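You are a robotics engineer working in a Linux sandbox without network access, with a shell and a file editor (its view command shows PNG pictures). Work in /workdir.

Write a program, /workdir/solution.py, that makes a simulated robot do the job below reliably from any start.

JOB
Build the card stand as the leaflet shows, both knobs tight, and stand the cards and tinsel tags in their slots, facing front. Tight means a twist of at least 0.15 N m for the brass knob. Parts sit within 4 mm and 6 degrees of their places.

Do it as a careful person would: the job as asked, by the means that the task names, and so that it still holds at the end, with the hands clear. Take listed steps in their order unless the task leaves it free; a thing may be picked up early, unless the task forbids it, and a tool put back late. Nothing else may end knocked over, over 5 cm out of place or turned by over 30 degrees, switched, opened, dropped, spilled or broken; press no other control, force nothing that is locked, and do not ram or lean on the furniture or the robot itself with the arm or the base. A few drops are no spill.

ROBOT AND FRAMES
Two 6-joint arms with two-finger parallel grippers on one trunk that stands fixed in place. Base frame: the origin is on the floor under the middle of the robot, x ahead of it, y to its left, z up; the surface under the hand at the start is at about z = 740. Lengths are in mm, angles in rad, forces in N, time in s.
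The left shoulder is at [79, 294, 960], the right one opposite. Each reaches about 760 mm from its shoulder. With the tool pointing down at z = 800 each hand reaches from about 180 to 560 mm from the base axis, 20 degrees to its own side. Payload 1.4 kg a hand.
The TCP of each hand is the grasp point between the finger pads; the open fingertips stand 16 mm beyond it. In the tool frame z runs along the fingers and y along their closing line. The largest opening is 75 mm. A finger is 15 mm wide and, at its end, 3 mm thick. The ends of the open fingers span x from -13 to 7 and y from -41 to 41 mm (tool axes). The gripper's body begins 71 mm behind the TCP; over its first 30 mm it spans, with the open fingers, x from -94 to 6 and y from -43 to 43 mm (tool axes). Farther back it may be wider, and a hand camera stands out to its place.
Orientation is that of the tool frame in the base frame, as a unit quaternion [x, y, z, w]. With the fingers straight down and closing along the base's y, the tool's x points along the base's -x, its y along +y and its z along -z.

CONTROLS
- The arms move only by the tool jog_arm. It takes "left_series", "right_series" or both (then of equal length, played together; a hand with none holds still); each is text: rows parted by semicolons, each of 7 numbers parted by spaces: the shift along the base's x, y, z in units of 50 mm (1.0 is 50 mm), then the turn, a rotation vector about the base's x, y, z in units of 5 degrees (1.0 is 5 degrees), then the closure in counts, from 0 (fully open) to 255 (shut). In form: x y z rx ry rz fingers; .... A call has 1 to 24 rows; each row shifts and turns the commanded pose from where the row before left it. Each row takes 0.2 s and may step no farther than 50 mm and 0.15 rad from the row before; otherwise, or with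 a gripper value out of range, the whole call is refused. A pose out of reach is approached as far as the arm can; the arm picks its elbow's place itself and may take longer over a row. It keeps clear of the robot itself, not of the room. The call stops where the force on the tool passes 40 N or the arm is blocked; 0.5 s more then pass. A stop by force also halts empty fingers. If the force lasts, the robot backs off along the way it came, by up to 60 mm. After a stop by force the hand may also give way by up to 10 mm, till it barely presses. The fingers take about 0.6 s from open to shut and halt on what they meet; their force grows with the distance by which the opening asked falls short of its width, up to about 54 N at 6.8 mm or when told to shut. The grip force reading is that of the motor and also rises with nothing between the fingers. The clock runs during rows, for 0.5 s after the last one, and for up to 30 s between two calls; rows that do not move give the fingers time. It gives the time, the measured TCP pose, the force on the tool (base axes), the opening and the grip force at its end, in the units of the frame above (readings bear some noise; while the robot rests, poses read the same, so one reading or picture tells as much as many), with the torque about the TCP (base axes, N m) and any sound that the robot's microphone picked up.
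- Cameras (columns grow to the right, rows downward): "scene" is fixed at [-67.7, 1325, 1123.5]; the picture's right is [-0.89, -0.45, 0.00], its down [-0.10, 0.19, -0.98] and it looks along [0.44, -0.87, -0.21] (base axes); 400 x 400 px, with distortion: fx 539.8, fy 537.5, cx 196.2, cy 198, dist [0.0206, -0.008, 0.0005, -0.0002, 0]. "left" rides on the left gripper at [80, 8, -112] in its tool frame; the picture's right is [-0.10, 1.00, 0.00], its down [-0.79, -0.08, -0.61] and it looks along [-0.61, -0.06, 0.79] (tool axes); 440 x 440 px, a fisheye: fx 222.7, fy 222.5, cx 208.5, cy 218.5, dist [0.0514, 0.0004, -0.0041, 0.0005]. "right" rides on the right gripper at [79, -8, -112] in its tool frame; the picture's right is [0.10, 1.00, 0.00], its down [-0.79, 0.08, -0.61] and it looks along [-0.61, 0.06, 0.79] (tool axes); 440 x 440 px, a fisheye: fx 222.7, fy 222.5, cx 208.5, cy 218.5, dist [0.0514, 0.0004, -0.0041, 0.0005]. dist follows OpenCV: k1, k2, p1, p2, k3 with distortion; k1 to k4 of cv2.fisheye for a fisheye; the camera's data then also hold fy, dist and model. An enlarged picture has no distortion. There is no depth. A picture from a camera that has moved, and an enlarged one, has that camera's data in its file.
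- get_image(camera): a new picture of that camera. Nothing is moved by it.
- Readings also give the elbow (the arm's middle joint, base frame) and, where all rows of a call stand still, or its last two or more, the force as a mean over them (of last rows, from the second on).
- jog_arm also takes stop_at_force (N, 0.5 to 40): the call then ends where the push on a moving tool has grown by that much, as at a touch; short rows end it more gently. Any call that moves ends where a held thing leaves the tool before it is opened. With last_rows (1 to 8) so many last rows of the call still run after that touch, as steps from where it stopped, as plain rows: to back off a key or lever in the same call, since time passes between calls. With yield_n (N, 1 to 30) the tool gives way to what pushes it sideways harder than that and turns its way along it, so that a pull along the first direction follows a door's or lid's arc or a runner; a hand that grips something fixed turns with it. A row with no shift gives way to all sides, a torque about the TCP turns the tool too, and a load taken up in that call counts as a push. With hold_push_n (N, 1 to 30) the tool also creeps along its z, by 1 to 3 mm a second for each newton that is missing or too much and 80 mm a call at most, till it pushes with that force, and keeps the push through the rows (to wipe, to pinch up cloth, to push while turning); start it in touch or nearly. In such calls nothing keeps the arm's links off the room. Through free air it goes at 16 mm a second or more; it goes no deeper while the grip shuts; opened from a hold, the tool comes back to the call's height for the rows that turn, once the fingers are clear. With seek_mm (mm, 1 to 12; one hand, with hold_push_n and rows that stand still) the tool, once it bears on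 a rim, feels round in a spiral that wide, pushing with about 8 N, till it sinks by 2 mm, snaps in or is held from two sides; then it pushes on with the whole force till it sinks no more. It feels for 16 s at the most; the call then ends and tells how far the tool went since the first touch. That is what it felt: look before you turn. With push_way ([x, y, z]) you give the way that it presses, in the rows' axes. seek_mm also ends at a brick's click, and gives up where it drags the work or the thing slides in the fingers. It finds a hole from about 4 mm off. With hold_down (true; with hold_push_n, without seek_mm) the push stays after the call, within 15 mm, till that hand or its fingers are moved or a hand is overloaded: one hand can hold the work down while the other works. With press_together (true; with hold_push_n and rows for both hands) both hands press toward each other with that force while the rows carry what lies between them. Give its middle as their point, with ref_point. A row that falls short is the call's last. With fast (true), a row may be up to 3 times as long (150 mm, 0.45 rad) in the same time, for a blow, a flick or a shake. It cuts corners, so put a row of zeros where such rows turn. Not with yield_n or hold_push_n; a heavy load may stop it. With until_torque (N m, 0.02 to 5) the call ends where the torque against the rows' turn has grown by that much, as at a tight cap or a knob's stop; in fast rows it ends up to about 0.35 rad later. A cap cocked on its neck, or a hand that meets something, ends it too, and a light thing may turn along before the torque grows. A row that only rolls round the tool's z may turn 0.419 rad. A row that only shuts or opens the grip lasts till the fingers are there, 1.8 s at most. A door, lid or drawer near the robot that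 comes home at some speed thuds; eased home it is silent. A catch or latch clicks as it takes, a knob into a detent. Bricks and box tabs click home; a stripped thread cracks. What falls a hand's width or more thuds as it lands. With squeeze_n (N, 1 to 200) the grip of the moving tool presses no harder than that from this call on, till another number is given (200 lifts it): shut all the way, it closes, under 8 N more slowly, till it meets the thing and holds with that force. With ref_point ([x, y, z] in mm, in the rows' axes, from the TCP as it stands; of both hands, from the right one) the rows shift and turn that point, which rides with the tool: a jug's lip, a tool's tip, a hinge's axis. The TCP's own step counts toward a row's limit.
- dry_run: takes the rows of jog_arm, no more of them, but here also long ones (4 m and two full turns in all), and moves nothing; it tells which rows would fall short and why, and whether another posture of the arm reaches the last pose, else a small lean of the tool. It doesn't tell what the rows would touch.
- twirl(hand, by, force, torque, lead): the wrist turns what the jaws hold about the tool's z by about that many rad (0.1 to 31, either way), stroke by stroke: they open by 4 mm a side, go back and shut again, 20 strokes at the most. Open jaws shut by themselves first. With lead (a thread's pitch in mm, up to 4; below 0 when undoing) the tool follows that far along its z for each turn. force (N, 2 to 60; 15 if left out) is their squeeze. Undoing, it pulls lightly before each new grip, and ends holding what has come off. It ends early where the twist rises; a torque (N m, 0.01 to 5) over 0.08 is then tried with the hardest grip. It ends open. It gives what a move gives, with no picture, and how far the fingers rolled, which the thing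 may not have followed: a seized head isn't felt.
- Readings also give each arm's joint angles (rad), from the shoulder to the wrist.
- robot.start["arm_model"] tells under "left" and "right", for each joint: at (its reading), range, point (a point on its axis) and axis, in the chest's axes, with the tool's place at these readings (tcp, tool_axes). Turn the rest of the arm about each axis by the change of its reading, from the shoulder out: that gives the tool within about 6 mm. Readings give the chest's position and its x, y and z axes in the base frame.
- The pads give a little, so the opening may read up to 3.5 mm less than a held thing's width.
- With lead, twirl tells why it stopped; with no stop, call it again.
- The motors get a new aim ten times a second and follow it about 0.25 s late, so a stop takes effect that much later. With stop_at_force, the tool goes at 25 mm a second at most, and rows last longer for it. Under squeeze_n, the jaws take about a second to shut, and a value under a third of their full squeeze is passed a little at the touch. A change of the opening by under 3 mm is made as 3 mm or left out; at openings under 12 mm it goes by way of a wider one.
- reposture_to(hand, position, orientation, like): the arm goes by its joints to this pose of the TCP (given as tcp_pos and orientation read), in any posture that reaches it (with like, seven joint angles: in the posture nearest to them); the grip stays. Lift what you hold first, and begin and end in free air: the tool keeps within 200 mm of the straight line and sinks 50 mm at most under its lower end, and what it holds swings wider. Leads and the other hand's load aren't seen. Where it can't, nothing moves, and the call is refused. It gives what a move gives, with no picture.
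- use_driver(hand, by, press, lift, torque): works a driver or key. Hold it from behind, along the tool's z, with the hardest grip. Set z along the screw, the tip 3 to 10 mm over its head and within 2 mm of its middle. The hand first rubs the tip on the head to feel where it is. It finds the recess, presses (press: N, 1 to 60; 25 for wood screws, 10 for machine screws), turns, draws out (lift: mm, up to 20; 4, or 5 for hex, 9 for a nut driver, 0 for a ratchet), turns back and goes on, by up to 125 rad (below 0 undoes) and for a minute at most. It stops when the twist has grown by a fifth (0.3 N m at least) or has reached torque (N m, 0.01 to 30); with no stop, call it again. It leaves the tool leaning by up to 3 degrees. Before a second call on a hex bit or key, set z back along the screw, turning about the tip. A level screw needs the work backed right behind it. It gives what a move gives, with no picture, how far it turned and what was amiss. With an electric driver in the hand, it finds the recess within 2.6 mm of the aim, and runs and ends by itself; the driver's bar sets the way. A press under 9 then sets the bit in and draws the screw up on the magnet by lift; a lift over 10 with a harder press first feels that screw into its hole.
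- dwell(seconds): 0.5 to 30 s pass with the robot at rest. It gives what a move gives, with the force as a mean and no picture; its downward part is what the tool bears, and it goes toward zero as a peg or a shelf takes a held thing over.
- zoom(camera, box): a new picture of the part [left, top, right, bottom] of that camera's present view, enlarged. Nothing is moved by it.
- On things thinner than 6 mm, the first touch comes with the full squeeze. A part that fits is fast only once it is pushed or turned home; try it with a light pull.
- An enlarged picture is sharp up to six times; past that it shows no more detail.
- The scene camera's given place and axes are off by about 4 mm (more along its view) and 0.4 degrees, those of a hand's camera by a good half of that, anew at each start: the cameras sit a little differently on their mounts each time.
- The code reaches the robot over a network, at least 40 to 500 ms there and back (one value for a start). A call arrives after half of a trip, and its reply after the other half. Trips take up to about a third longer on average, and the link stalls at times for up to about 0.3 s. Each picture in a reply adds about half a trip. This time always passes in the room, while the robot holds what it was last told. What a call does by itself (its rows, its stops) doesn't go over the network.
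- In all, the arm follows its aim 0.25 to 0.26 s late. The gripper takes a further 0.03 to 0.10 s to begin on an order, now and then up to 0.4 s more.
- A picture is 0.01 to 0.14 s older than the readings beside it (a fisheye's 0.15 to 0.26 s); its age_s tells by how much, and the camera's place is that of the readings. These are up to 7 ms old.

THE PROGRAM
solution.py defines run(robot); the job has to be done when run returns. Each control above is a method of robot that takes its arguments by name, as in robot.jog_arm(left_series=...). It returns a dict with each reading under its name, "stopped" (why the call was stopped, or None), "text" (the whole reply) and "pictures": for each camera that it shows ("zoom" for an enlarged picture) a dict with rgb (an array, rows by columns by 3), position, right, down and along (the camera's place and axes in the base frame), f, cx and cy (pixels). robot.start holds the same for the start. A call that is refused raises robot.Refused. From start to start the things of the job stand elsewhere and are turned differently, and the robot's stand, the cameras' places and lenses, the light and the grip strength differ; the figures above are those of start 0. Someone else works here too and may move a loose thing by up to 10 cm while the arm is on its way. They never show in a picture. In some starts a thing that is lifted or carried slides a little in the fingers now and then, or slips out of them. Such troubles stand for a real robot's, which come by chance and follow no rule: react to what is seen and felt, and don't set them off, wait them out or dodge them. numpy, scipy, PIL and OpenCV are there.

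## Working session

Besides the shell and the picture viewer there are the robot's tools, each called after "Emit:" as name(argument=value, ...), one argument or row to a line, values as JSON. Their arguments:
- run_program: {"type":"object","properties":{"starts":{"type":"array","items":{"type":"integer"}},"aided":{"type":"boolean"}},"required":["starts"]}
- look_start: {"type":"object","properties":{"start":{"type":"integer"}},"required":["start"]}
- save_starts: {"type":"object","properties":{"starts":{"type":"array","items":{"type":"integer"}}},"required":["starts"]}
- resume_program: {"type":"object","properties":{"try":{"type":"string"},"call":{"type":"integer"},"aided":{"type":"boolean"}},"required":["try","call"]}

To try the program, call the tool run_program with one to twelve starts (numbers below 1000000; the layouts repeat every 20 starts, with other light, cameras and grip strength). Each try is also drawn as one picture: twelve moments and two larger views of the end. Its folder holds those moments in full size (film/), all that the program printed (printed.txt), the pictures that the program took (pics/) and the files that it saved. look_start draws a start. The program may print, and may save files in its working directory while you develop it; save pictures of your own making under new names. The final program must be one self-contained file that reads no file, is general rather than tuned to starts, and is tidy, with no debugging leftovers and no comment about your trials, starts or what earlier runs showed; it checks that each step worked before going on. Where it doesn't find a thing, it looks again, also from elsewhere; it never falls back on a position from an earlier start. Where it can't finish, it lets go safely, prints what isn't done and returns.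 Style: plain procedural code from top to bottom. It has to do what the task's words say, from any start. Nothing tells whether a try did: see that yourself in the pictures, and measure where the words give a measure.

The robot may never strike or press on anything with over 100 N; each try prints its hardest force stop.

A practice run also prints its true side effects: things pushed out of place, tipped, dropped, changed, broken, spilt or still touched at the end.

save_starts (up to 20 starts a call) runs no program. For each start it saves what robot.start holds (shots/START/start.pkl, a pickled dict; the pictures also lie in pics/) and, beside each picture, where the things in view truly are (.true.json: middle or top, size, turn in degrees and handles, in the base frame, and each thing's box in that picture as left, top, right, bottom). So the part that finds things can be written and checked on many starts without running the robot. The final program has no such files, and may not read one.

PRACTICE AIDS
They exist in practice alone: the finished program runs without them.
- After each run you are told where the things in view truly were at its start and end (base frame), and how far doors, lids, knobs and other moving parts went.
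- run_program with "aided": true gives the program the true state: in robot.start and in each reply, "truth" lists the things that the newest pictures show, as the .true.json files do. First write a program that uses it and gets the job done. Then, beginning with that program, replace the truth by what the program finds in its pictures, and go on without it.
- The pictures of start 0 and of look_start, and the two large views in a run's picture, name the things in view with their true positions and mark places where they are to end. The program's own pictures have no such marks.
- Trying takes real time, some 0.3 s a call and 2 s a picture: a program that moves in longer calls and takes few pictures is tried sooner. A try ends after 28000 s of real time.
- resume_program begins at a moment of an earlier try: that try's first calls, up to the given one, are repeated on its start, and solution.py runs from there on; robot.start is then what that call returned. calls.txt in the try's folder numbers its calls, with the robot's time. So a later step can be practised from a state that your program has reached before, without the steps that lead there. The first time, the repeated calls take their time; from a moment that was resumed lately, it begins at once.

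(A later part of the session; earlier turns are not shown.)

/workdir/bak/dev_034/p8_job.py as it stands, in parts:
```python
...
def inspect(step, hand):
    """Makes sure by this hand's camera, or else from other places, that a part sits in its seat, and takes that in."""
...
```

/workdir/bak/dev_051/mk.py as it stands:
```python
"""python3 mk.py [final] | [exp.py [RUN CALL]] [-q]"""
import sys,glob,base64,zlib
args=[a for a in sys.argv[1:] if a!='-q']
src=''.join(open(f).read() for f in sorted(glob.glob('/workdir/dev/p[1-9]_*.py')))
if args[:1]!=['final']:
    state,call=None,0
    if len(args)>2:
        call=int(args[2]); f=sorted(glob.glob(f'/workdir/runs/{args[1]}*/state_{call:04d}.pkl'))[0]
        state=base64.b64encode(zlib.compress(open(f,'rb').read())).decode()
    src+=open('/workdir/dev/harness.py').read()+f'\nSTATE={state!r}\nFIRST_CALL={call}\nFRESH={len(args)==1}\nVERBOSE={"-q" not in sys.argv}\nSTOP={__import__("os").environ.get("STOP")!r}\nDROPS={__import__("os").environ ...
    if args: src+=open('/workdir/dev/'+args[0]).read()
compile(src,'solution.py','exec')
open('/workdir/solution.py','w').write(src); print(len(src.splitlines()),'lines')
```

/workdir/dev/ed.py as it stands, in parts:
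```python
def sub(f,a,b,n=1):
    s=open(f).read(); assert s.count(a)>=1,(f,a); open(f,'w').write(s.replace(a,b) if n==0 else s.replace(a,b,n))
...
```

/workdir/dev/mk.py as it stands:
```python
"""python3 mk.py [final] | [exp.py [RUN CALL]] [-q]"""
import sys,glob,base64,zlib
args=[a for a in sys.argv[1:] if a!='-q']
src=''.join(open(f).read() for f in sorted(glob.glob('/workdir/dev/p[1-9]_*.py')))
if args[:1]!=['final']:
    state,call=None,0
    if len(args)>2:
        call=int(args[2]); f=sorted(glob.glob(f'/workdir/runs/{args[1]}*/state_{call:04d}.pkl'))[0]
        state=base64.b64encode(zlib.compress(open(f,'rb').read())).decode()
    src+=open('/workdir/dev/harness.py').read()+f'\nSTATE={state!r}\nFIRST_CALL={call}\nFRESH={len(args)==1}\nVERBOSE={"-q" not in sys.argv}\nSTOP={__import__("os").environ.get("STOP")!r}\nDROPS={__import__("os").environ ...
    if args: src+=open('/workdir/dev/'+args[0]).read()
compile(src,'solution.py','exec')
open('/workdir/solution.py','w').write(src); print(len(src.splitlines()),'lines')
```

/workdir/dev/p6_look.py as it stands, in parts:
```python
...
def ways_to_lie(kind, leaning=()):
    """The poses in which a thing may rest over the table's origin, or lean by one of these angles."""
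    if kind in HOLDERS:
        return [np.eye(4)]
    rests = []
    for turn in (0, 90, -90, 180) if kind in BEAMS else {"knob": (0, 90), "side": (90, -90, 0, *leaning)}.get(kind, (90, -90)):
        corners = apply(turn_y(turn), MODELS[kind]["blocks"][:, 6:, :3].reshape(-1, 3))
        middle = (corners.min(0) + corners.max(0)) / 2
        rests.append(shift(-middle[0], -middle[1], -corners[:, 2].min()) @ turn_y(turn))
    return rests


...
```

```bash
cd /workdir/dev && grep -n "ways_to_lie" p*.py && cat p8_job.py
```

```text
p6_look.py:220:def ways_to_lie(kind, leaning=()):
p6_look.py:237:    rests, beam, found = [shift(0, 0, raised / 2) @ rest for rest in ways_to_lie(kind, (25, -25, 50, -50))], kind in BEAMS, []
p7_grips.py:224:    rests, room = [rest @ twin for rest in ways_to_lie(kind) for twin in twins(kind)], fixtures()
p8_job.py:642:                put(name, None, shift(x, y, TABLE_Z) @ ways_to_lie(thing.kind)[0], spread(30, 20))


# ---------------------------------------------------------------- taking hold and letting go

def look(camera, names, points):
    """Measures these things in one picture. Gives their fits."""
    pic = take_picture(camera, points)
    return [measure(camera, pic, name) for name in names]


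def holds(hand, width):
    return max(width - 4.5, 0.7) < now.reply[hand + "_width"] < width + 4


def pinch(hand, goal, back, width, within=2):
    """Brings the open hand, which stands off from a pose, to that pose and shuts it on something so wide.
    Gives how far from the pose it was."""
    settle(hand, goal @ back, PAD, goal[:3, 2], (6,) * 3, 2)
    settle(hand, goal, PAD, goal[:3, 2], (within,) * 3, 3, straight(hand, goal, goal @ back))
    off = pose_step(inv(goal) @ pose_of(hand))
    if np.linalg.norm(off[:3]) > 6:
        raise Trouble("the %s hand does not get to its grip" % hand)
    set_opening(hand, 0)
    if not holds(hand, width):
        raise Trouble("the %s hand did not shut on what it should" % hand)
    return off


def release(hand, opening, back):
    """Takes the strain off the arm, opens the fingers and draws the hand back."""
    send({hand: aims_along(hand, [joints_now(hand)])[-1:]})
    set_opening(hand, opening)
    follow(hand, straight(hand, pose_of(hand) @ back), 0.4)


def close_on(hand, name, grip, askew=0):
    arm, opening = now.arms[hand], now.arms[hand].opening
    try:
        off = pinch(hand, pose_of(name) @ turn_z(askew) @ grip.pose, grip.back, grip.width)
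    except Trouble:
        release(hand, opening, grip.back)
        raise
    held = grip.pose @ step_pose(off * (1, 0, 1, 0, 1, 0))
    turn = adjoint(held @ PAD)
    doubt = np.diag(np.linalg.solve(turn, np.linalg.solve(turn, relation(name, hand)[2]).T)) * (2, 0, 2, 0, 2, 0)
    put(name, hand, inv(held), turn @ (spread((1.5, 0.4, 1.5), (0.7, 1.5, 0.7)) + np.diag(doubt)) @ turn.T)
    arm.held, arm.width = name, grip.width


def take_hold(name, places):
    """Grips a part where it is, with a view to placing it in one of these ways. Gives the hand."""
    def seen():
        pic = take_picture(hand, corners_of(name), 30)
        if thing.parent:
            measure(hand, pic, thing.parent, whole=True)
        return measure(hand, pic, name)

    thing = now.things[name]
    if thing.parent is None:
        refind(name)
    pick = choose_pick(name, places)
    hand, ready = pick.hand, pick.tool @ pick.grip.back
    relabel(name, pick.twin)
    now.arms[hand].opening = pick.opening
    travel(hand, joints_for(hand, ready)[0])
    fit = seen()
    if fit.weight < 3:                       # it is hidden from here
        go_and_view(hand, [name], corners_of(name), False)
        fit = seen()
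        travel(hand, joints_for(hand, ready)[0])
    if not fit.good:
        raise Trouble("the %s is not where it was" % name)
    thing.source = thing.parent, thing.pose
    close_on(hand, name, pick.grip, pick.askew)
    return hand


def pick_up(name, places):
    parent, hand = now.things[name].parent, take_hold(name, places)
    start = shift(*(pose_of(hand) @ PAD)[:3, 3])
    lift, pivot = make_step(name, [(None, start)], 0), inv(pose_of(name)) @ start
    glide(hand, lift, pivot, ramp((0, 0, 0), (0, 35, 0), 12), (2.5, 2.5), period=4)
    if now.reply[hand + "_contact_force"][2] < -6.5 or parent == "rack" and (pose_of(name) @ pivot - start)[2, 3] < 17:
        glide(hand, lift, pivot, ramp((0, 30, 0), (0, 0, 0), 12), (2.5, 2.5), period=4)
        let_go(hand, parent)
        raise Trouble("the %s does not come free" % name)
    return hand


def let_go(hand, parent):
    arm, back = now.arms[hand], present_grip(hand).back
    attach(arm.held, parent)
    arm.held = None
    release(hand, arm.width + 12, back)


def hand_over(hand, grip, meeting):
    taker, name = other(hand), now.arms[hand].held
    travel(hand, meeting)
    now.arms[taker].opening = grip.width + 20
    travel(taker, joints_for(taker, pose_of(name) @ grip.pose @ grip.back)[0], alone=True)
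    fits = [look(camera, [name], corners_of(name))[0] for camera in (hand, taker)]
    if not any(fit.good for fit in fits):
        raise Trouble("the %s is not seen in the hand" % name)
    back = present_grip(hand).back
    close_on(taker, name, grip)
    now.arms[hand].held = None
    set_opening(hand, now.arms[hand].width + 16)
    follow(hand, straight(hand, pose_of(hand) @ back), 0.4)
    return taker


def set_down(hand, places=()):
    name, tool = now.arms[hand].held, choose_spot(hand, places)
    travel(hand, joints_for(hand, shift(0, 0, 30) @ tool)[0])
    settle(hand, tool, PAD, -UP, (4, 4, 2), 2, straight(hand, tool))
    let_go(hand, None)
    loosen(name, spread(5, 5))


# ---------------------------------------------------------------- sliding the base and the rack within reach

def slide(name, grips, width, slack, goals, lift=0):
    """Takes a thing that stands on the table in these grips ({hand: the tool's pose in it}) and slides it to each goal,
    with the held end raised by so many mm."""
    back = shift(0, 0, -40)
    for hand, grip in grips.items():
        now.arms[hand].opening = width + slack
        travel(hand, joints_for(hand, pose_of(name) @ grip @ back)[0], alone=len(grips) > 1 and hand == HANDS[1])
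        if not measure(hand, take_picture(hand), name, whole=True).good:
            raise Trouble("the %s is not where it was" % name)
    start, lags = pose_of(name), {hand: np.zeros(3) for hand in grips}
    try:
        for hand, grip in grips.items():
            pinch(hand, start @ grip, back, width, slack / 5)
        for goal in goals:
            step, push = pose_step(inv(start) @ goal), 3.5 * unit((goal - start)[:3, 3] + lift / 2 * UP)
            poses = [shift(0, 0, lift) @ start @ step_pose(step * part) for part in np.linspace(0, 1, 3 + int(np.linalg.norm(step[:3]) / 6))[1:]]
            lags = {hand: lags[hand] * UP for hand in grips}
            for _ in range(4):
                aims = {hand: [] for hand in grips}
                for (hand, grip), T in product(grips.items(), poses):
                    q = joints_for(hand, T @ grip)[0]
                    aims[hand].append(aim_at(hand, q, give(hand, q, (T @ grip @ PAD)[:3, 3], lags[hand], push)))
                if send(aims, stop_at_force=25):
                    raise Trouble("the %s does not slide" % name)
                short = {hand: ((poses[-1] @ grip - pose_of(hand)) @ PAD)[:3, 3] * (1, 1, lift > 0) for hand, grip in grips.items()}
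                say("     short", short, now.reply[hand + "_width"], now.reply[hand + "_contact_force"])
                if all(np.linalg.norm(way * (1, 1, 2)) < 5 for way in short.values()):
                    break
                lags, poses = {hand: lags[hand] + np.clip(short[hand], -20, 20) for hand in grips}, poses[-1:] * 3
            start = goal
    finally:
        hand = next(iter(grips))
        put(name, None, shift(*(pose_of(hand) @ inv(grips[hand]) - start)[:2, 3], 0) @ start, spread((8, 8, 2), (0.3, 0.3, 2)))
        for hand in grips:
            release(hand, width + slack, back)
    refind(name)


def stops_for_base():
    """The values of x to slide the base to, so that the hands reach the top bar. The post tray in front of it
    is moved along only where that is needed, and by 3 cm at the most."""
    touch = apply(pose_of("post tray"), [(41, -162, 0), (41, 106, 0)])[:, 0] + 85
    x = max(455, min(touch.max() + 16, 480), touch.mean() - 16)
    return [x - 16, x] if x < touch.max() + 10 else [x]


def draw_base(stops):
    """Slides the base toward the robot by its two sockets."""
    _, y, z = pose_of("base")[:3, 3]
    grips = {hand: shift(65, 148 * SIDE[hand], 44) @ tool_pose((0, 0, 0), 0, 45) @ inv(PAD) for hand in HANDS}
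    turn = turn_z(np.interp(stops[-1], (475, 500), (0, 4)) * np.sign(-10 - y))      # this eases the wrist at the top bar
    slide("base", grips, 32, 26, [shift(x, y, z) @ turn for x in stops])
    if len(stops) > 1:
        refind("post tray")


def slide_rack(goal, lift=0):
    """Slides the rack by the wall between the two slots that held the sides. A lift comes first."""
    way = (goal - pose_of("rack"))[:2, 3]
    if np.linalg.norm(way) > 15:
        goals = [shift(*-way, 0) @ goal, goal] if lift else [goal]
        slide("rack", {"right": shift(40, 38, 19) @ tool_pose((0, 0, 0), -90) @ inv(PAD)}, 70, 5, goals, lift)


# ---------------------------------------------------------------- setting a part into its seat

SWAY = {"side": spread(0.3, (0.05, 1.2, 0.1)), "post": spread(0.2, (0.6, 0.6, 0.1)), "bar": spread((2, 2, 0.2), (0.1, 0.7, 0.5))}


def glide(hand, step, pivot, poses, sweep, push=(0, 0, 0), twist=0.0, period=6):
    """Leads a pose that rides on the held part through these poses over its seat, pushing (N), while the wrist
    sweeps it to and fro in turning directions (mm across and along) and twists it (N mm)."""
    seat, tool, path, extras = seat_of(step) @ step.aside, inv(now.things[step.name].pose @ pivot), [], []
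    for k, pose in enumerate(poses):
        phase, fade = 2 * np.pi * (k + 1) / period, min(1, (len(poses) - 1 - k) / 3)
        way = np.array([np.sin(phase), np.sin(0.75 * phase), 0]) * (*sweep, 0) * fade
        force = step.push + (push - step.push) * min(1, (k + 1) / 4)
        path.append(joints_for(hand, seat @ pose @ tool)[0])
        extras.append(give(hand, path[-1], (seat @ pose)[:3, 3], seat[:3, :3] @ way, seat[:3, :3] @ force, twist * np.sin(0.6 * phase) * fade))
    step.push = np.array(push)
    creep(hand, path, extras)
    say("     glide ", pretty(pose_step(inv(seat_of(step)) @ pose_of(step.name) @ pivot)), np.array(end_heights(step)), now.reply[hand + "_contact_force"])


def ramp(start, end, count):
    """Poses from one (y, z, tilt) to another."""
    return [shift(0, y, z) @ turn_x(tilt) for y, z, tilt in np.linspace(start, end, count + 1)[1:]]


def lower(hand, step, top, bottom, rows, sweep, **options):
    """Lowers the upright part between two heights over its seat. Gives the height of its higher end."""
    glide(hand, step, np.eye(4), ramp((0, top, 0), (0, bottom, 0), rows), sweep, **options)
    return end_heights(step).max()


def end_offsets(step):
    """How far the two ends of a part's foot are from their places."""
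    return apply(inv(seat_of(step)) @ pose_of(step.name), ends_of(step.name)) - ends_of(step.name)


def end_heights(step):
    return end_offsets(step)[:, 2]


def is_seated(step, height=2.8):
    off = off_seat(step)
    say("   seated?", step.name, pretty(off), end_heights(step))
    return np.all((end_offsets(step) < (4, 6, height)) & (end_offsets(step) > (-4, -6, -7))) and np.linalg.norm(off[3:]) < 6 * DEG


def hover(hand, step, pivot, pose, recheck, within):
    """Brings a pose that rides on the held part to rest at a pose over its seat, by the cameras."""
    def goal():
        point = now.things[step.name].pose @ pivot
        return seat_of(step) @ step.aside @ pose @ inv(point), point

    step.push = np.zeros(3)
    settle(hand, *goal(), -UP, (4, 4, 3), 2)
    recheck()
    if np.any(np.abs(miss(hand, *goal())[:3]) > within) or np.linalg.norm(miss(hand, *goal())[3:]) > 0.6 * DEG:
        settle(hand, *goal(), -UP, within, 3)


def slot_in(hand, step, recheck):
    """Dips one corner of a flat part into its slot, slides it to the slot's end, and rights the part."""
    half, rim, tool = MODELS[now.things[step.name].kind]["high"][1], step.depth, inv(now.things[step.name].pose)
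    slant, wrist = min(4.5, np.degrees(5 / half)), apply(inv(seat_of(step)), arm_chain(hand, joints_now(hand))[1][4])

    def merit(end):
        margin = joints_for(hand, seat_of(step) @ shift(0, 0, rim) @ turn_x(-end * slant) @ tool)[1]
        return min(100 * margin, 10) + end * wrist[1] / 10

    end = max((-1, 1), key=merit)
    corner, tilt, inset, wall = shift(0, end * half, 0), -end * slant, end * (half - 4), end * (half + 1.5)
    hover(hand, step, corner, shift(0, inset, rim + 4) @ turn_x(tilt), recheck, (1.2, 2, 1.5))
    glide(hand, step, corner, ramp((inset, rim + 3, tilt), (inset, rim - 7.5, tilt), 23), (5, 1))
    if end_heights(step).min() > rim - 2.5:
        return False
    for push, deep in ((0.7, rim - 8.5), (1.5, rim - 9.5)):
        poses = ramp((inset, deep + 1, tilt), (wall, deep, tilt), 6) + ramp((wall, deep, tilt), (wall, deep, 0), 12)
        glide(hand, step, corner, poses, (2.5, 1), (0, end * push, 0), period=4)
        if end_heights(step).max() < rim - 2.5:
            lower(hand, step, deep, -1.5, 8, (2.5, 2), period=4)
            return True
        if end * off_seat(step)[1] > 5:
            step.sink += 2.5
            break
    return False


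def lay_in(hand, step, recheck):
    """Lowers a rail into the notches of the sides, feeling to and fro for them."""
    rim = step.depth
    hover(hand, step, np.eye(4), shift(0, 0, rim + 4), recheck, (1, 0.9, 2.5))
    glide(hand, step, np.eye(4), ramp((0, rim + 3, 0), (0, 10, 0), 6) + ramp((0, 10, 0), (0, 2, 0), 16), (4.5, 1), twist=90)
    if end_heights(step).max() > 8.5:
        return False
    if end_heights(step).max() > 3.5:        # its own notches are not yet over the sides, which sway along with it
        lower(hand, step, 5, 1, 24, (2, 10))
    return lower(hand, step, 1, -3, 8, (2.5, 4), period=4) < 5.5


def stand_in(hand, step, recheck):
    """Dips one corner of a post into its socket, presses it into the socket's corner, and rights the post.
    The corner is one away from the wrist: only that way can a slanted hand push without lifting the foot."""
    rim, tool, room = step.depth, inv(now.things[step.name].pose), fixtures()
    wrist = unit(apply(inv(seat_of(step)), arm_chain(hand, joints_now(hand))[1][4]))[:2]

    def lean(way, part=1.0):
        return turn_x(-8 * part * way[1]) @ turn_y(8 * part * way[0])

    def merit(way):
        q, margin = joints_for(hand, seat_of(step) @ shift(0, 0, rim) @ lean(way) @ tool)
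        return min(100 * margin, 2 * clearance(hand, q, 14, room), 10) - 5 * way @ wrist + now.rng.random()

    def poses(start, end, count):
        return [shift(*way * out, z) @ lean(way, part) for out, z, part in np.linspace(start, end, count + 1)[1:]]

    way = max(np.array(list(product((-1, 1), (-1, 1)))), key=merit)
    corner = shift(*7 * way, 0)
    hover(hand, step, corner, shift(*2.5 * way, rim + 3) @ lean(way), recheck, (1.2, 1.2, 2))
    glide(hand, step, corner, poses((2, rim + 2, 1), (1.5, rim - 3.5, 1), 8), (0, 0), (0, 0, -0.3))
    glide(hand, step, corner, poses((2, rim - 3.5, 1), (8, rim - 6, 1), 12), (2, 2), (*0.65 * way, -1.2), period=4)
< truncated lines 310-367 >
....55 * np.sqrt(k), 0, 0) @ turn_z(-137.5 * k)


def insert(hand, step):
    name, kind = step.name, now.things[step.name].kind
    way_in = lay_in if kind.endswith("rail") else {"post": stand_in, "bar": thread_on}.get(kind, slot_in)
    for attempt in range(6):
        if attempt % 3 == 0:
            step.sink = 0
            recheck = come_over(hand, step, attempt == 0)
        step.aside = spiral(attempt)
        down = way_in(hand, step, recheck)
        loosen(name, play_of(name) / 4)
        if down:
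            recheck()
            if way_in is slot_in and step.depth / 2 < end_heights(step).max() < step.depth - 2:      # it has turned in the fingers
                lower(hand, step, step.depth / 2, -3, 10, (2.5, 2), period=4)
                recheck()
            if is_seated(step, 3.3 if way_in is lay_in else step.depth / 2):
                break
        lower(hand, step, end_heights(step).min(), step.depth + 12, 12, (2, 2), period=4)
        let_sway(step)
    else:
        raise Trouble("the %s does not go in" % name)
    step.sink = 0
    let_go(hand, carrier_of(step))
    loosen(name, play_of(name))
    if not sits_right(step, other(hand)):
        raise Trouble("the %s does not sit right" % name)


def sits_right(step, hand):
    """Tells whether this hand's camera, from where it is or from other places, shows a part in its seat, and takes that in."""
    name, supports = step.name, [n for n, _ in step.supports]
    tilt = (0.3, 0.3, 2) if now.things[name].kind == "post" else (0.2 if len(supports) > 1 else 1.5, 3, 2)
    for attempt in range(3):
        if attempt:
            go_and_view(hand, [name] + supports, corners_of(name), False)
        if look(hand, supports + [name], corners_of(name))[-1].good and is_seated(step):
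            correct(relation(name, now.things[name].parent)[1], -off_seat(step), np.linalg.inv(spread((0.7, 0.7, 0.3), tilt)))
            return True
        loosen(name, play_of(name))
    return False


# ---------------------------------------------------------------- screwing a knob on
# The top bar is too high for a hand that points straight down, so the slanted hand circles round the stud.

LEAST_TWIST, FIRM_TWIST = 0.3, 0.42       # as read, with about 0.08 N m of the joints' friction


def round_stud(step, grip, angle, height):
    """The tool's pose in a grip on a knob that is turned so far and stands so high over its seat."""
    return seat_of(step) @ step.aside @ shift(0, 0, height) @ turn_z(angle) @ grip


def stroke_range(hand, step, grip):
    """The angles between which the hand can circle."""
    room, ends = fixtures([step.name, "bar", "post 0", "post 1"]), []
    for way in (5, -5):
        angle = 0
        while abs(angle) < 90:
            q, margin = joints_for(hand, round_stud(step, grip, angle + way, 0))
            if min(margin, joints_for(hand, round_stud(step, grip, angle + way, step.depth))[1]) < 0.1 or clearance(hand, q, 44, room) < 8:
                break
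            angle += way
        ends.append(angle)
    return ends


def circle(hand, step, grip, start, end, height, push=0.0):
    """Takes the hand round the stud, pressing down (N). Gives the twist that it then bears against a clockwise turn (N m)."""
    parts = np.interp(np.linspace(0, 1, 3 + int(abs(end - start) / 8))[1:], (0, 0.1, 0.85, 1), (0, 0.06, 0.92, 1))
    path = [joints_for(hand, round_stud(step, grip, start + part * (end - start), height))[0] for part in parts]
    creep(hand, path, [give(hand, q, seat_of(step)[:3, 3] + 15 * UP, np.zeros(3), -push * UP) for q in path])
    strain = (arm_joints(hand, now.arms[hand].aim)[0] + now.arms[hand].sag - read_joints(hand)) * STIFFNESS / 1000
    T = inv(seat_of(step)) @ pose_of(hand) @ inv(grip)
    say("     circle %.0f" % end, T[:3, 3], "ang %.1f" % heading(T), "j6 %.2f" % strain[5], now.reply[hand + "_wrist_torque"][2], now.reply[hand + "_width"], now.reply["text"].split("sound")[-1][:60] if "sound" in now.reply["text"] else "")
    return now.reply[hand + "_wrist_torque"][2]


def round_knob(step):
    return apply(seat_of(step), list(product((-25, 25), (-40, 40), (-40, 45))))


def knob_gap(step, lifts=(0,)):
    """How far the knob is seen to stand over the bar, whose end it may have lifted by one of these heights.
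    A picture tells little of the depth, so the knob is taken to be where the line of sight passes nearest to the stud."""
    gaps, hole, thing = [], step.supports[0][1], now.things["bar"]
    rest, far_end = thing.pose, shift(0, -hole[1, 3], 0)
    for camera in HANDS:
        pic, fits = take_picture(camera, round_knob(step)), []
        knob = fit_thing(camera, pic, step.name, extra=spread((2, 2, 3), 2))
        for lift in lifts:
            thing.pose = rest @ far_end @ turn_x(lift / (2 * hole[1, 3]) / DEG) @ inv(far_end)
            fits.append(fit_thing(camera, pic, "bar", extra=spread((2, 2, 3), 0.8)))
        thing.pose, bar = rest, max(fits, key=lambda fit: fit.merit)
        off = (inv(bar.pose) @ knob.pose - hole)[:3, 3]
        sight = unit((inv(bar.pose) @ (knob.pose - pose_of(camera + " camera")))[:3, 3])
        if knob.good and bar.good and knob.weight > 5 and abs(sight[2]) < 0.8:
            gaps.append(off[2] - sight[2] * (off[:2] @ sight[:2]) / (sight[:2] @ sight[:2]))
        say("     gap", camera[0], off, sight[2].round(1), ["m%.2f w%.0f" % (fit.matched, fit.weight) for fit in (knob, bar)], np.array(gaps))
    return np.nan if not gaps else np.mean(gaps) if np.ptp(gaps) < 4 else max(gaps)


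def leave_knob(hand, step, angle, height):
    """Opens the fingers, circles back to where the wrist has room, and draws the hand off."""
    send({hand: aims_along(hand, [joints_now(hand)])[-1:]}, squeeze_n=200)
    set_opening(hand, 44)
    circle(hand, step, step.grip, angle, 0, height)
    follow(hand, straight(hand, pose_of(hand) @ shift(0, 0, -45)), 0.4)


def start_thread(hand, step):
    """Sets the held knob on its stud and turns it, till a light pull shows that the thread has caught."""
    name, rim = step.name, step.depth
    for attempt in range(9):
        if attempt % 3 == 0:
            recheck = come_over(hand, step, attempt == 0)
        step.aside = spiral(attempt)
        hover(hand, step, np.eye(4), shift(0, 0, rim + 6), recheck, (0.8, 0.8, 2))
        if lower(hand, step, rim + 5, rim - 2.5, 9, (0, 0)) > rim - 1:       # it stands on the stud's tip: feel round
            lower(hand, step, rim - 2.5, rim - 2.5, 24, (5, 5), push=-0.8 * UP)
        grip = inv(now.things[name].pose)
        step.hand, step.grip = hand, shift(0, 0, 14.5) @ frame(grip[:3, :3]) @ inv(PAD)
        last = stroke_range(hand, step, grip)[1]
        circle(hand, step, grip, 0, last, rim - 2, 2)
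        loosen(name, play_of(name) / 8)
        for height in (rim + 8, rim + 13):
            circle(hand, step, grip, last, last, height)
            gap = knob_gap(step, (0, 5, 10, 15))
            if abs(gap - rim - 1.5) > 2:
                break
        if gap < rim + 1.5:
            circle(hand, step, grip, last, last, rim - 2)
            put(name, "bar", step.supports[0][1] @ shift(0, 0, rim - 2), spread((1, 1, 1.5), 2))
            now.arms[hand].held = None
            return leave_knob(hand, step, last, rim - 2)
        follow(hand, straight(hand, shift(0, 0, 10) @ pose_of(hand)), 0.3)
        circle(hand, step, grip, last, 0, rim + 17)
        let_sway(step)
    raise Trouble("the %s does not catch the thread" % name)


def aim_at_knob(hand, step):
    """The arm's error changes with its posture, so the hand's own camera tells from close by where to circle."""
    fit = fit_thing(hand, take_picture(hand, round_knob(step)), "bar", True, spread((8, 8, 1.5), 0.5))
    if fit.good and fit.matched > 0.6:
        step.aside = shift(*(inv(seat_of(step)) @ fit.pose @ step.supports[0][1])[:2, 3], 0)
    say("   aim", fit.matched, step.aside[:2, 3])


def tighten(step):
    """Screws the knob down stroke by stroke in a light grip. Once it bears on the bar, the hardest grip turns it
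    in short steps till the twist is well over the one asked for."""
    name, hand, grip = step.name, step.hand, step.grip
    first, last = stroke_range(hand, step, grip)
    say("range", first, last, grip[:3, 2])
    now.arms[hand].opening, angle, twist, gap = 44, 0, 0.0, step.depth
    travel(hand, joints_for(hand, round_stud(step, grip, 0, 1) @ shift(0, 0, -45))[0])
    busy = [round_stud(step, grip, angle, 1) @ shift(0, 0, -back) for angle in np.linspace(first, last, 3) for back in (0, 45)]
    let_sway(step)
    go_and_view(other(hand), [name, "bar"], round_knob(step), busy=busy)
    for camera in (other(hand), hand):
        look(camera, ["bar", name], round_knob(step))
    settle(hand, round_stud(step, grip, 0, 1), PAD, grip[:3, 2], (2, 2, 2), 3, straight(hand, round_stud(step, grip, 0, 1)))
    aim_at_knob(hand, step)
    try:
        for stroke in range(45):
            set_opening(hand, 42)
            circle(hand, step, grip, angle, first, 1)
            angle = first
            if stroke % 3 == 0 or twist > 0.18:
                gap = np.nan_to_num(knob_gap(step), nan=gap - 0.5)
                now.things[name].pose[2, 3] = step.supports[0][1][2, 3] + np.clip(gap, 0, step.depth)
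            goal, firm, twists = round_stud(step, grip, first, 1), twist > 0.18 or gap < 0.3, []
            if np.linalg.norm(miss(hand, goal, PAD)[:3]) > 2.5:
                settle(hand, goal, PAD, -UP, (2, 2, 2), 2)
            set_opening(hand, 0, squeeze_n=200 if firm else 15)
            if now.reply[hand + "_width"] < 18:
                raise Trouble("the %s is not on its stud" % name)
            for end in np.linspace(first, last, 12 if firm else 5 if gap < 1.8 else 2)[1:]:
                twists.append(circle(hand, step, grip, angle, end, 1, 1.5))
                angle, twist = end, np.median(twists[-3:]) if firm else twists[-1]
                if (len(twists) > 2 and twist > FIRM_TWIST) if firm else twist > 0.18:
                    break
            if firm and gap < 2.5 and twist > LEAST_TWIST:
                return
        raise Trouble("the %s does not get tight" % name)
    finally:
        leave_knob(hand, step, angle, 1)


# ---------------------------------------------------------------- one step of the leaflet

def fit_part(step):
    name, thing = step.name, now.things[step.name]
    for leeway in (0, 2, 3.5):
        places = places_for(step, grips_of(thing.kind), leeway=leeway)
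        if cheapest(places, fixtures([name]), [12], 2)[1:]:
            break
    for _ in range(6):
        hand = thing.parent if thing.parent in HANDS else pick_up(name, places)
        place, grip, meeting = choose_handover(hand, step, places)
        if place:
            relabel(name, inv(place.twin))
            return (start_thread if thing.kind == "knob" else insert)(hand, step)
        if grip:
            hand_over(hand, grip, meeting)
        elif not is_card(name):
            set_down(hand, places)
    raise Trouble("no way to place the " + name)


def do_step(step):
    step.sink = 0
    if now.things[step.name].kind == "knob":
        for k, y in enumerate((148, -148)):      # the posts sway with the bar now, and show best where its holes are
            put("post %d" % k, "bar", shift(0, y, -170), spread(0.1, 0.1))
        if holder_of(step.name) != "base":
            fit_part(step)
        tighten(step)
    elif holder_of(step.name) != "base" or not (is_seated(step) or sits_right(step, HANDS[int(seat_of(step)[1, 3] < 0)])):
        fit_part(step)


def do_first_step(step, stops):
    """Draws the base near before the first side goes in. That takes both hands, so a held side goes back into the rack."""
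    if pose_of("base")[0, 3] > stops[-1] + 12 and holder_of(step.name) != "base":
        if holder_of(step.name) in HANDS:
            insert(holder_of(step.name), make_step(step.name, [("rack", shift(0, 0, 6))], 14))
        draw_base(stops)
    do_step(step)


def confirm(step):
    """Looks at a part once more, and puts it back if it has left its seat."""
    if holder_of(step.name) not in HANDS:
        refind(step.name)
    do_step(step)


def press_home(rail):
    """A push on a rail's overhang may have levered its other end up. The card nearest to that end serves to press it down."""
    for hand in HANDS:
        loosen(rail.name, play_of(rail.name) / 4)
        go_and_view(hand, [rail.name, "side 0", "side 1"], corners_of(rail.name), False)
        look(hand, ["side 0", "side 1", rail.name], corners_of(rail.name))
    if is_seated(rail, 4):
        return
    end = ends_of(rail.name)[np.argmax(end_heights(rail))]
    name = min(riders(rail.name)[1:], key=lambda name: abs(now.things[name].pose[1, 3] - end[1]))
    hand, slot = take_hold(name, []), now.steps[name].supports[0][1]
    handle = make_step(name, [("base", inv(pose_of("base")) @ seat_of(rail) @ slot)], 0)
    try:
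        lower(hand, handle, end_heights(handle).max(), -6, 24, (6, 6))
    finally:
        let_go(hand, rail.name)
        put(rail.name, "base", inv(pose_of("base")) @ seat_of(rail), play_of(rail.name))
        put(name, rail.name, slot, play_of(name))
    raise Trouble("the %s had to be pressed down" % rail.name)


def take_stock(name):
    """After a trouble, finds the base again, and finds out whether a part is still in the hand, or else where it is."""
    for hand in HANDS:
        bend_elbow(hand)
    thing, step = now.things[name], now.steps.get(name)
    hand = thing.parent
    if hand in HANDS:
        loosen(name, play_of(name))
        if not holds(hand, now.arms[hand].width):
            now.arms[hand].held, (x, y, _) = None, corners_of(name).mean(0)
            seat = carrier_of(step), inv(pose_of(carrier_of(step))) @ seat_of(step) @ shift(0, 0, 3)
            for parent, pose in (seat, thing.source):          # it may have stayed in its seat, or where it was taken
                if np.linalg.norm((pose_of(parent) @ pose - pose_of(name))[:3, 3]) < 50:
                    put(name, parent, pose, spread((1, 2, 3), 2))
                    break
            else:
                put(name, None, shift(x, y, TABLE_Z) @ ways_to_lie(thing.kind)[0], spread(30, 20))
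    refind("base")
    if name != "base" and holder_of(name) not in HANDS:
        refind(name)


def try_to(action, name, *arguments):
    """Tells whether an action on a thing worked within a few attempts."""
    for attempt in range(8):
        now.whim = 2.5 * min(attempt, 3)     # a new attempt prefers other grips
        try:
            if attempt:
                now.meetings = {hand: [] for hand in HANDS}
                doubt_arms(0.03 * (attempt > 1))
                take_stock(name)
            action(*arguments)
            return True
        except Exception as trouble:
            print("%s: %s" % (name, trouble))
            say("TROUBLE", name, trouble if isinstance(trouble, Trouble) else traceback.format_exc())
    return False
```

```bash
cd /workdir/dev && python3 - <<'E'
from ed import *
import inspect,ed
print(inspect.getsource(ed))
E
sed -n 215,245p p7_grips.py
```

```text
def sub(f,a,b,n=1):
    s=open(f).read(); assert s.count(a)>=1,(f,a); open(f,'w').write(s.replace(a,b) if n==0 else s.replace(a,b,n))
def cut(f,a,b,new):
    s=open(f).read(); i=s.index(a); j=s.index(b,i) if b else len(s); open(f,'w').write(s[:i]+new+s[j:])

        if spare:
            return spare[0]
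    raise Trouble("no grip on the " + name)


def choose_spot(hand, places):
    """The tool's pose that lays the held part on a free spot, as flat as the grip allows, and if possible so that
    it can be picked up there for one of these places. A knob may also go on the post tray, which both hands reach."""
    kind, (model, held), spots, found = now.things[now.arms[hand].held].kind, load_of(hand), [], []
    rests, room = [rest @ twin for rest in ways_to_lie(kind) for twin in twins(kind)], fixtures()
    for k in range(20000):
        x, y, yaw, tilt = now.rng.uniform((max(240, now.table_front + 40), -500, -180, -90), (560, 500, 180, 90))
        pose = turn_z(yaw) @ turn_y(tilt * (k % 8 == 0)) @ rests[now.rng.integers(len(rests))]
        pose = shift(0, 0, 1 - blocks_of([(model, pose), (hand_model(40), pose @ inv(held))])[:, 6:, 2].min()) @ pose
        floor = (x, y, TABLE_Z) if kind != "knob" or k % 3 else apply(pose_of("post tray"), now.rng.uniform((-26, -146, 9), (26, 90, 9)))
        cost = apply(pose, (model["low"] + model["high"]) / 2)[2] - 3 * pose[2, 2] + np.hypot(floor[0] - 320, floor[1]) / 100
        spots.append((cost, shift(*floor) @ pose))
    for cost, pose in sorted(spots, key=lambda spot: spot[0]):
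        if found and (len(found) == 80 or cost > found[0][1] + 6):
            break
        (q, margin), (over, over_margin) = (joints_for(hand, shift(0, 0, z) @ pose @ inv(held)) for z in (0, 30))
        if min(margin, over_margin) > 0.1 and all(clearance(hand, at, 50, room, None, (model, held)) > least for at, least in ((q, 0), (over, 16))):
            picks = options(kind, pose, 35, grips_of(kind)) if places else []
            found.append((min(direct_pick(picks, places, room)[0], 50) + cost, cost, pose @ inv(held)))
    if not found:
        raise Trouble("no free spot for the " + kind)
    return min(found, key=lambda spot: spot[0])[2]


def choose_handover(hand, step, places):
    """How the hand can place the part that it holds, or else the other hand's grip on it and where they meet."""
```

```bash
cd /workdir/dev && python3 - <<'E'
from ed import *
sub('p6_look.py','''{"knob": (0, 90), "side": (90, -90, 0, *leaning)}.get(kind, (90, -90))''','''{"knob": (0, 90), "post": (90, -90)}.get(kind, (90, -90, 0, *leaning))''')
E
python3 mk.py && mkdir -p ../bak/dev_053 && cp *.py ../bak/dev_053/ && cat harness.py && ls ../runs; du -sh ../runs
```

```text
2562 lines


# ================================================================ development harness
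import pickle, base64, zlib, time, traceback
np.set_printoptions(precision=1, suppress=True, linewidth=170)
DEV = SimpleNamespace(calls=0, pics=0, shot=0, truth=None, log=[], t0=time.time())
TRUE_NAMES = {"stand base": "base", "stepped side": "side", "top bar": "bar", "tinsel tag": "tag"}


class Spy:
    def __init__(self, robot):
        self.robot, self.start, self.Refused = robot, robot.start, robot.Refused

    def __getattr__(self, name):
        def call(**kw):
            r = getattr(self.robot, name)(**kw)
            DEV.calls += 1
            DEV.pics += name in ("zoom", "get_image")
            if r.get("truth") and name in ("zoom", "get_image"):
                DEV.truth = r["truth"]
            if r.get("stopped"):
                say("STOPPED", r["stopped"])
            DEV.log.append((DEV.calls, name, kw, {k: v for k, v in r.items() if k != "pictures"}))
            return r
        return call


def say(*a):
    print("%4d" % DEV.calls, *a, file=open("say.txt", "a"))


def pretty(step):
    return "[%5.1f %5.1f %5.1f |%5.1f %5.1f %5.1f]" % tuple(step / [1, 1, 1, DEG, DEG, DEG])


def freeze():
    d = {k: v for k, v in vars(now).items() if k not in ("robot", "lenses")}
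    d["reply"] = {k: v for k, v in now.reply.items() if k not in ("pictures", "truth")}
    d["lenses"] = {c: dict({k: v for k, v in l.items() if k not in ("rgb", "image")}, image=np.zeros((l["image"].shape[0], 1))) for c, l in now.lenses.items()}
    return pickle.dumps(d)


def checkpoint(label):
    open("state_%04d.pkl" % DEV.calls, "wb").write(freeze())
    say("==", label, "t=%.0f real=%.0f pics=%d" % (now.reply["time_s"], time.time() - DEV.t0, DEV.pics), "cpu=%.0f" % time.process_time())


_measure, _take_picture = measure, take_picture


def take_picture(camera, *a, **k):
    pic = _take_picture(camera, *a, **k)
    pic["call"] = DEV.calls
    open("look_%04d.pkl" % DEV.calls, "wb").write(zlib.compress(pickle.dumps((camera, {k: v for k, v in pic.items() if k != "image"}, freeze(), DEV.truth)), 1))
    return pic


def measure(camera, pic, name, *a, **k):
    fit = _measure(camera, pic, name, *a, **k)
    if VERBOSE or not fit.good:
        say("   %s %-11s m%.2f w%4.1f c%.2f %s %s" % (camera[0], name, fit.matched, fit.weight, fit.colour, pretty(fit.step), "" if fit.good else "BAD"))
    return fit


def traced(name, show=lambda *a: ""):
    inner = globals()[name]

    def outer(*a, **k):
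        if name in CHECKPOINTS:
            checkpoint(name + " " + str(show(*a)))
        else:
            say(" ", name, show(*a))
        return inner(*a, **k)
    globals()[name] = outer


CHECKPOINTS = ("do_step", "insert", "tighten")
traced("tighten", lambda s: s.name)
traced("do_step", lambda s, *a: s.name)
traced("insert", lambda h, s, *a: h + " " + s.name)
traced("refind", lambda n: n)
traced("slide", lambda n, g, w, s, goals, *a: "%s %s" % (n, [T[:2, 3] for T in goals]))
traced("hand_over", lambda h, *a: h)
traced("close_on", lambda h, n, g, *a: "%s %s pad %s z %s" % (h, n, (g.pose @ PAD)[:3, 3], g.pose[:3, 2].round(2)))
traced("set_down", lambda h, *a: h)
_run, _pick_up = run, pick_up


def pick_up(name, places):
    if name == STOP:
        raise KeyboardInterrupt
    hand = _pick_up(name, places)
    if name in DEV.drops:
        DEV.drops.remove(name)
        way = DEV.rng.uniform((-10, -40, 30), (35, 40, 90))
        path = find_path(hand, joints_for(hand, shift(*way) @ pose_of(hand))[0])
        if path is not None:
            follow(hand, path[1:])
        set_opening(hand, now.arms[hand].width + 8)
        set_opening(hand, 0)
        say("DROPPED", name, way)
        raise Trouble("dropped for practice")
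    return hand


def run(robot):
    spy = Spy(robot)
    DEV.rng = np.random.default_rng(int(abs(sum(robot.start["left_tcp_pos"] + robot.start["right_tcp_pos"])) * 10))
    DEV.drops = [str(DEV.rng.choice(group)) for group in DROPS]
    try:
        if STATE:
            vars(now).update(pickle.loads(zlib.decompress(base64.b64decode(STATE))))
            now.robot, DEV.calls = spy, FIRST_CALL
            experiment()
        elif FRESH:
            begin(spy)
            experiment()
        else:
            _run(spy)
    except KeyboardInterrupt:
        print("STOP reached")
    except Exception:
        say(traceback.format_exc())
        print(traceback.format_exc()[-120:])
    checkpoint("end")
    pickle.dump(DEV.log, open("log.pkl", "wb"))
038_start95
039_start8
039_start9
040_start0
040_start11
040_start2
040_start3
040_start5
040_start7
046_start108
046_start109
046_start110
046_start111
046_start112
046_start113
046_start114
046_start115
046_start116
046_start117
046_start118
046_start119
051_start113
052_start13
052_start18
052_start5
052_start9
3.8G	../runs
```

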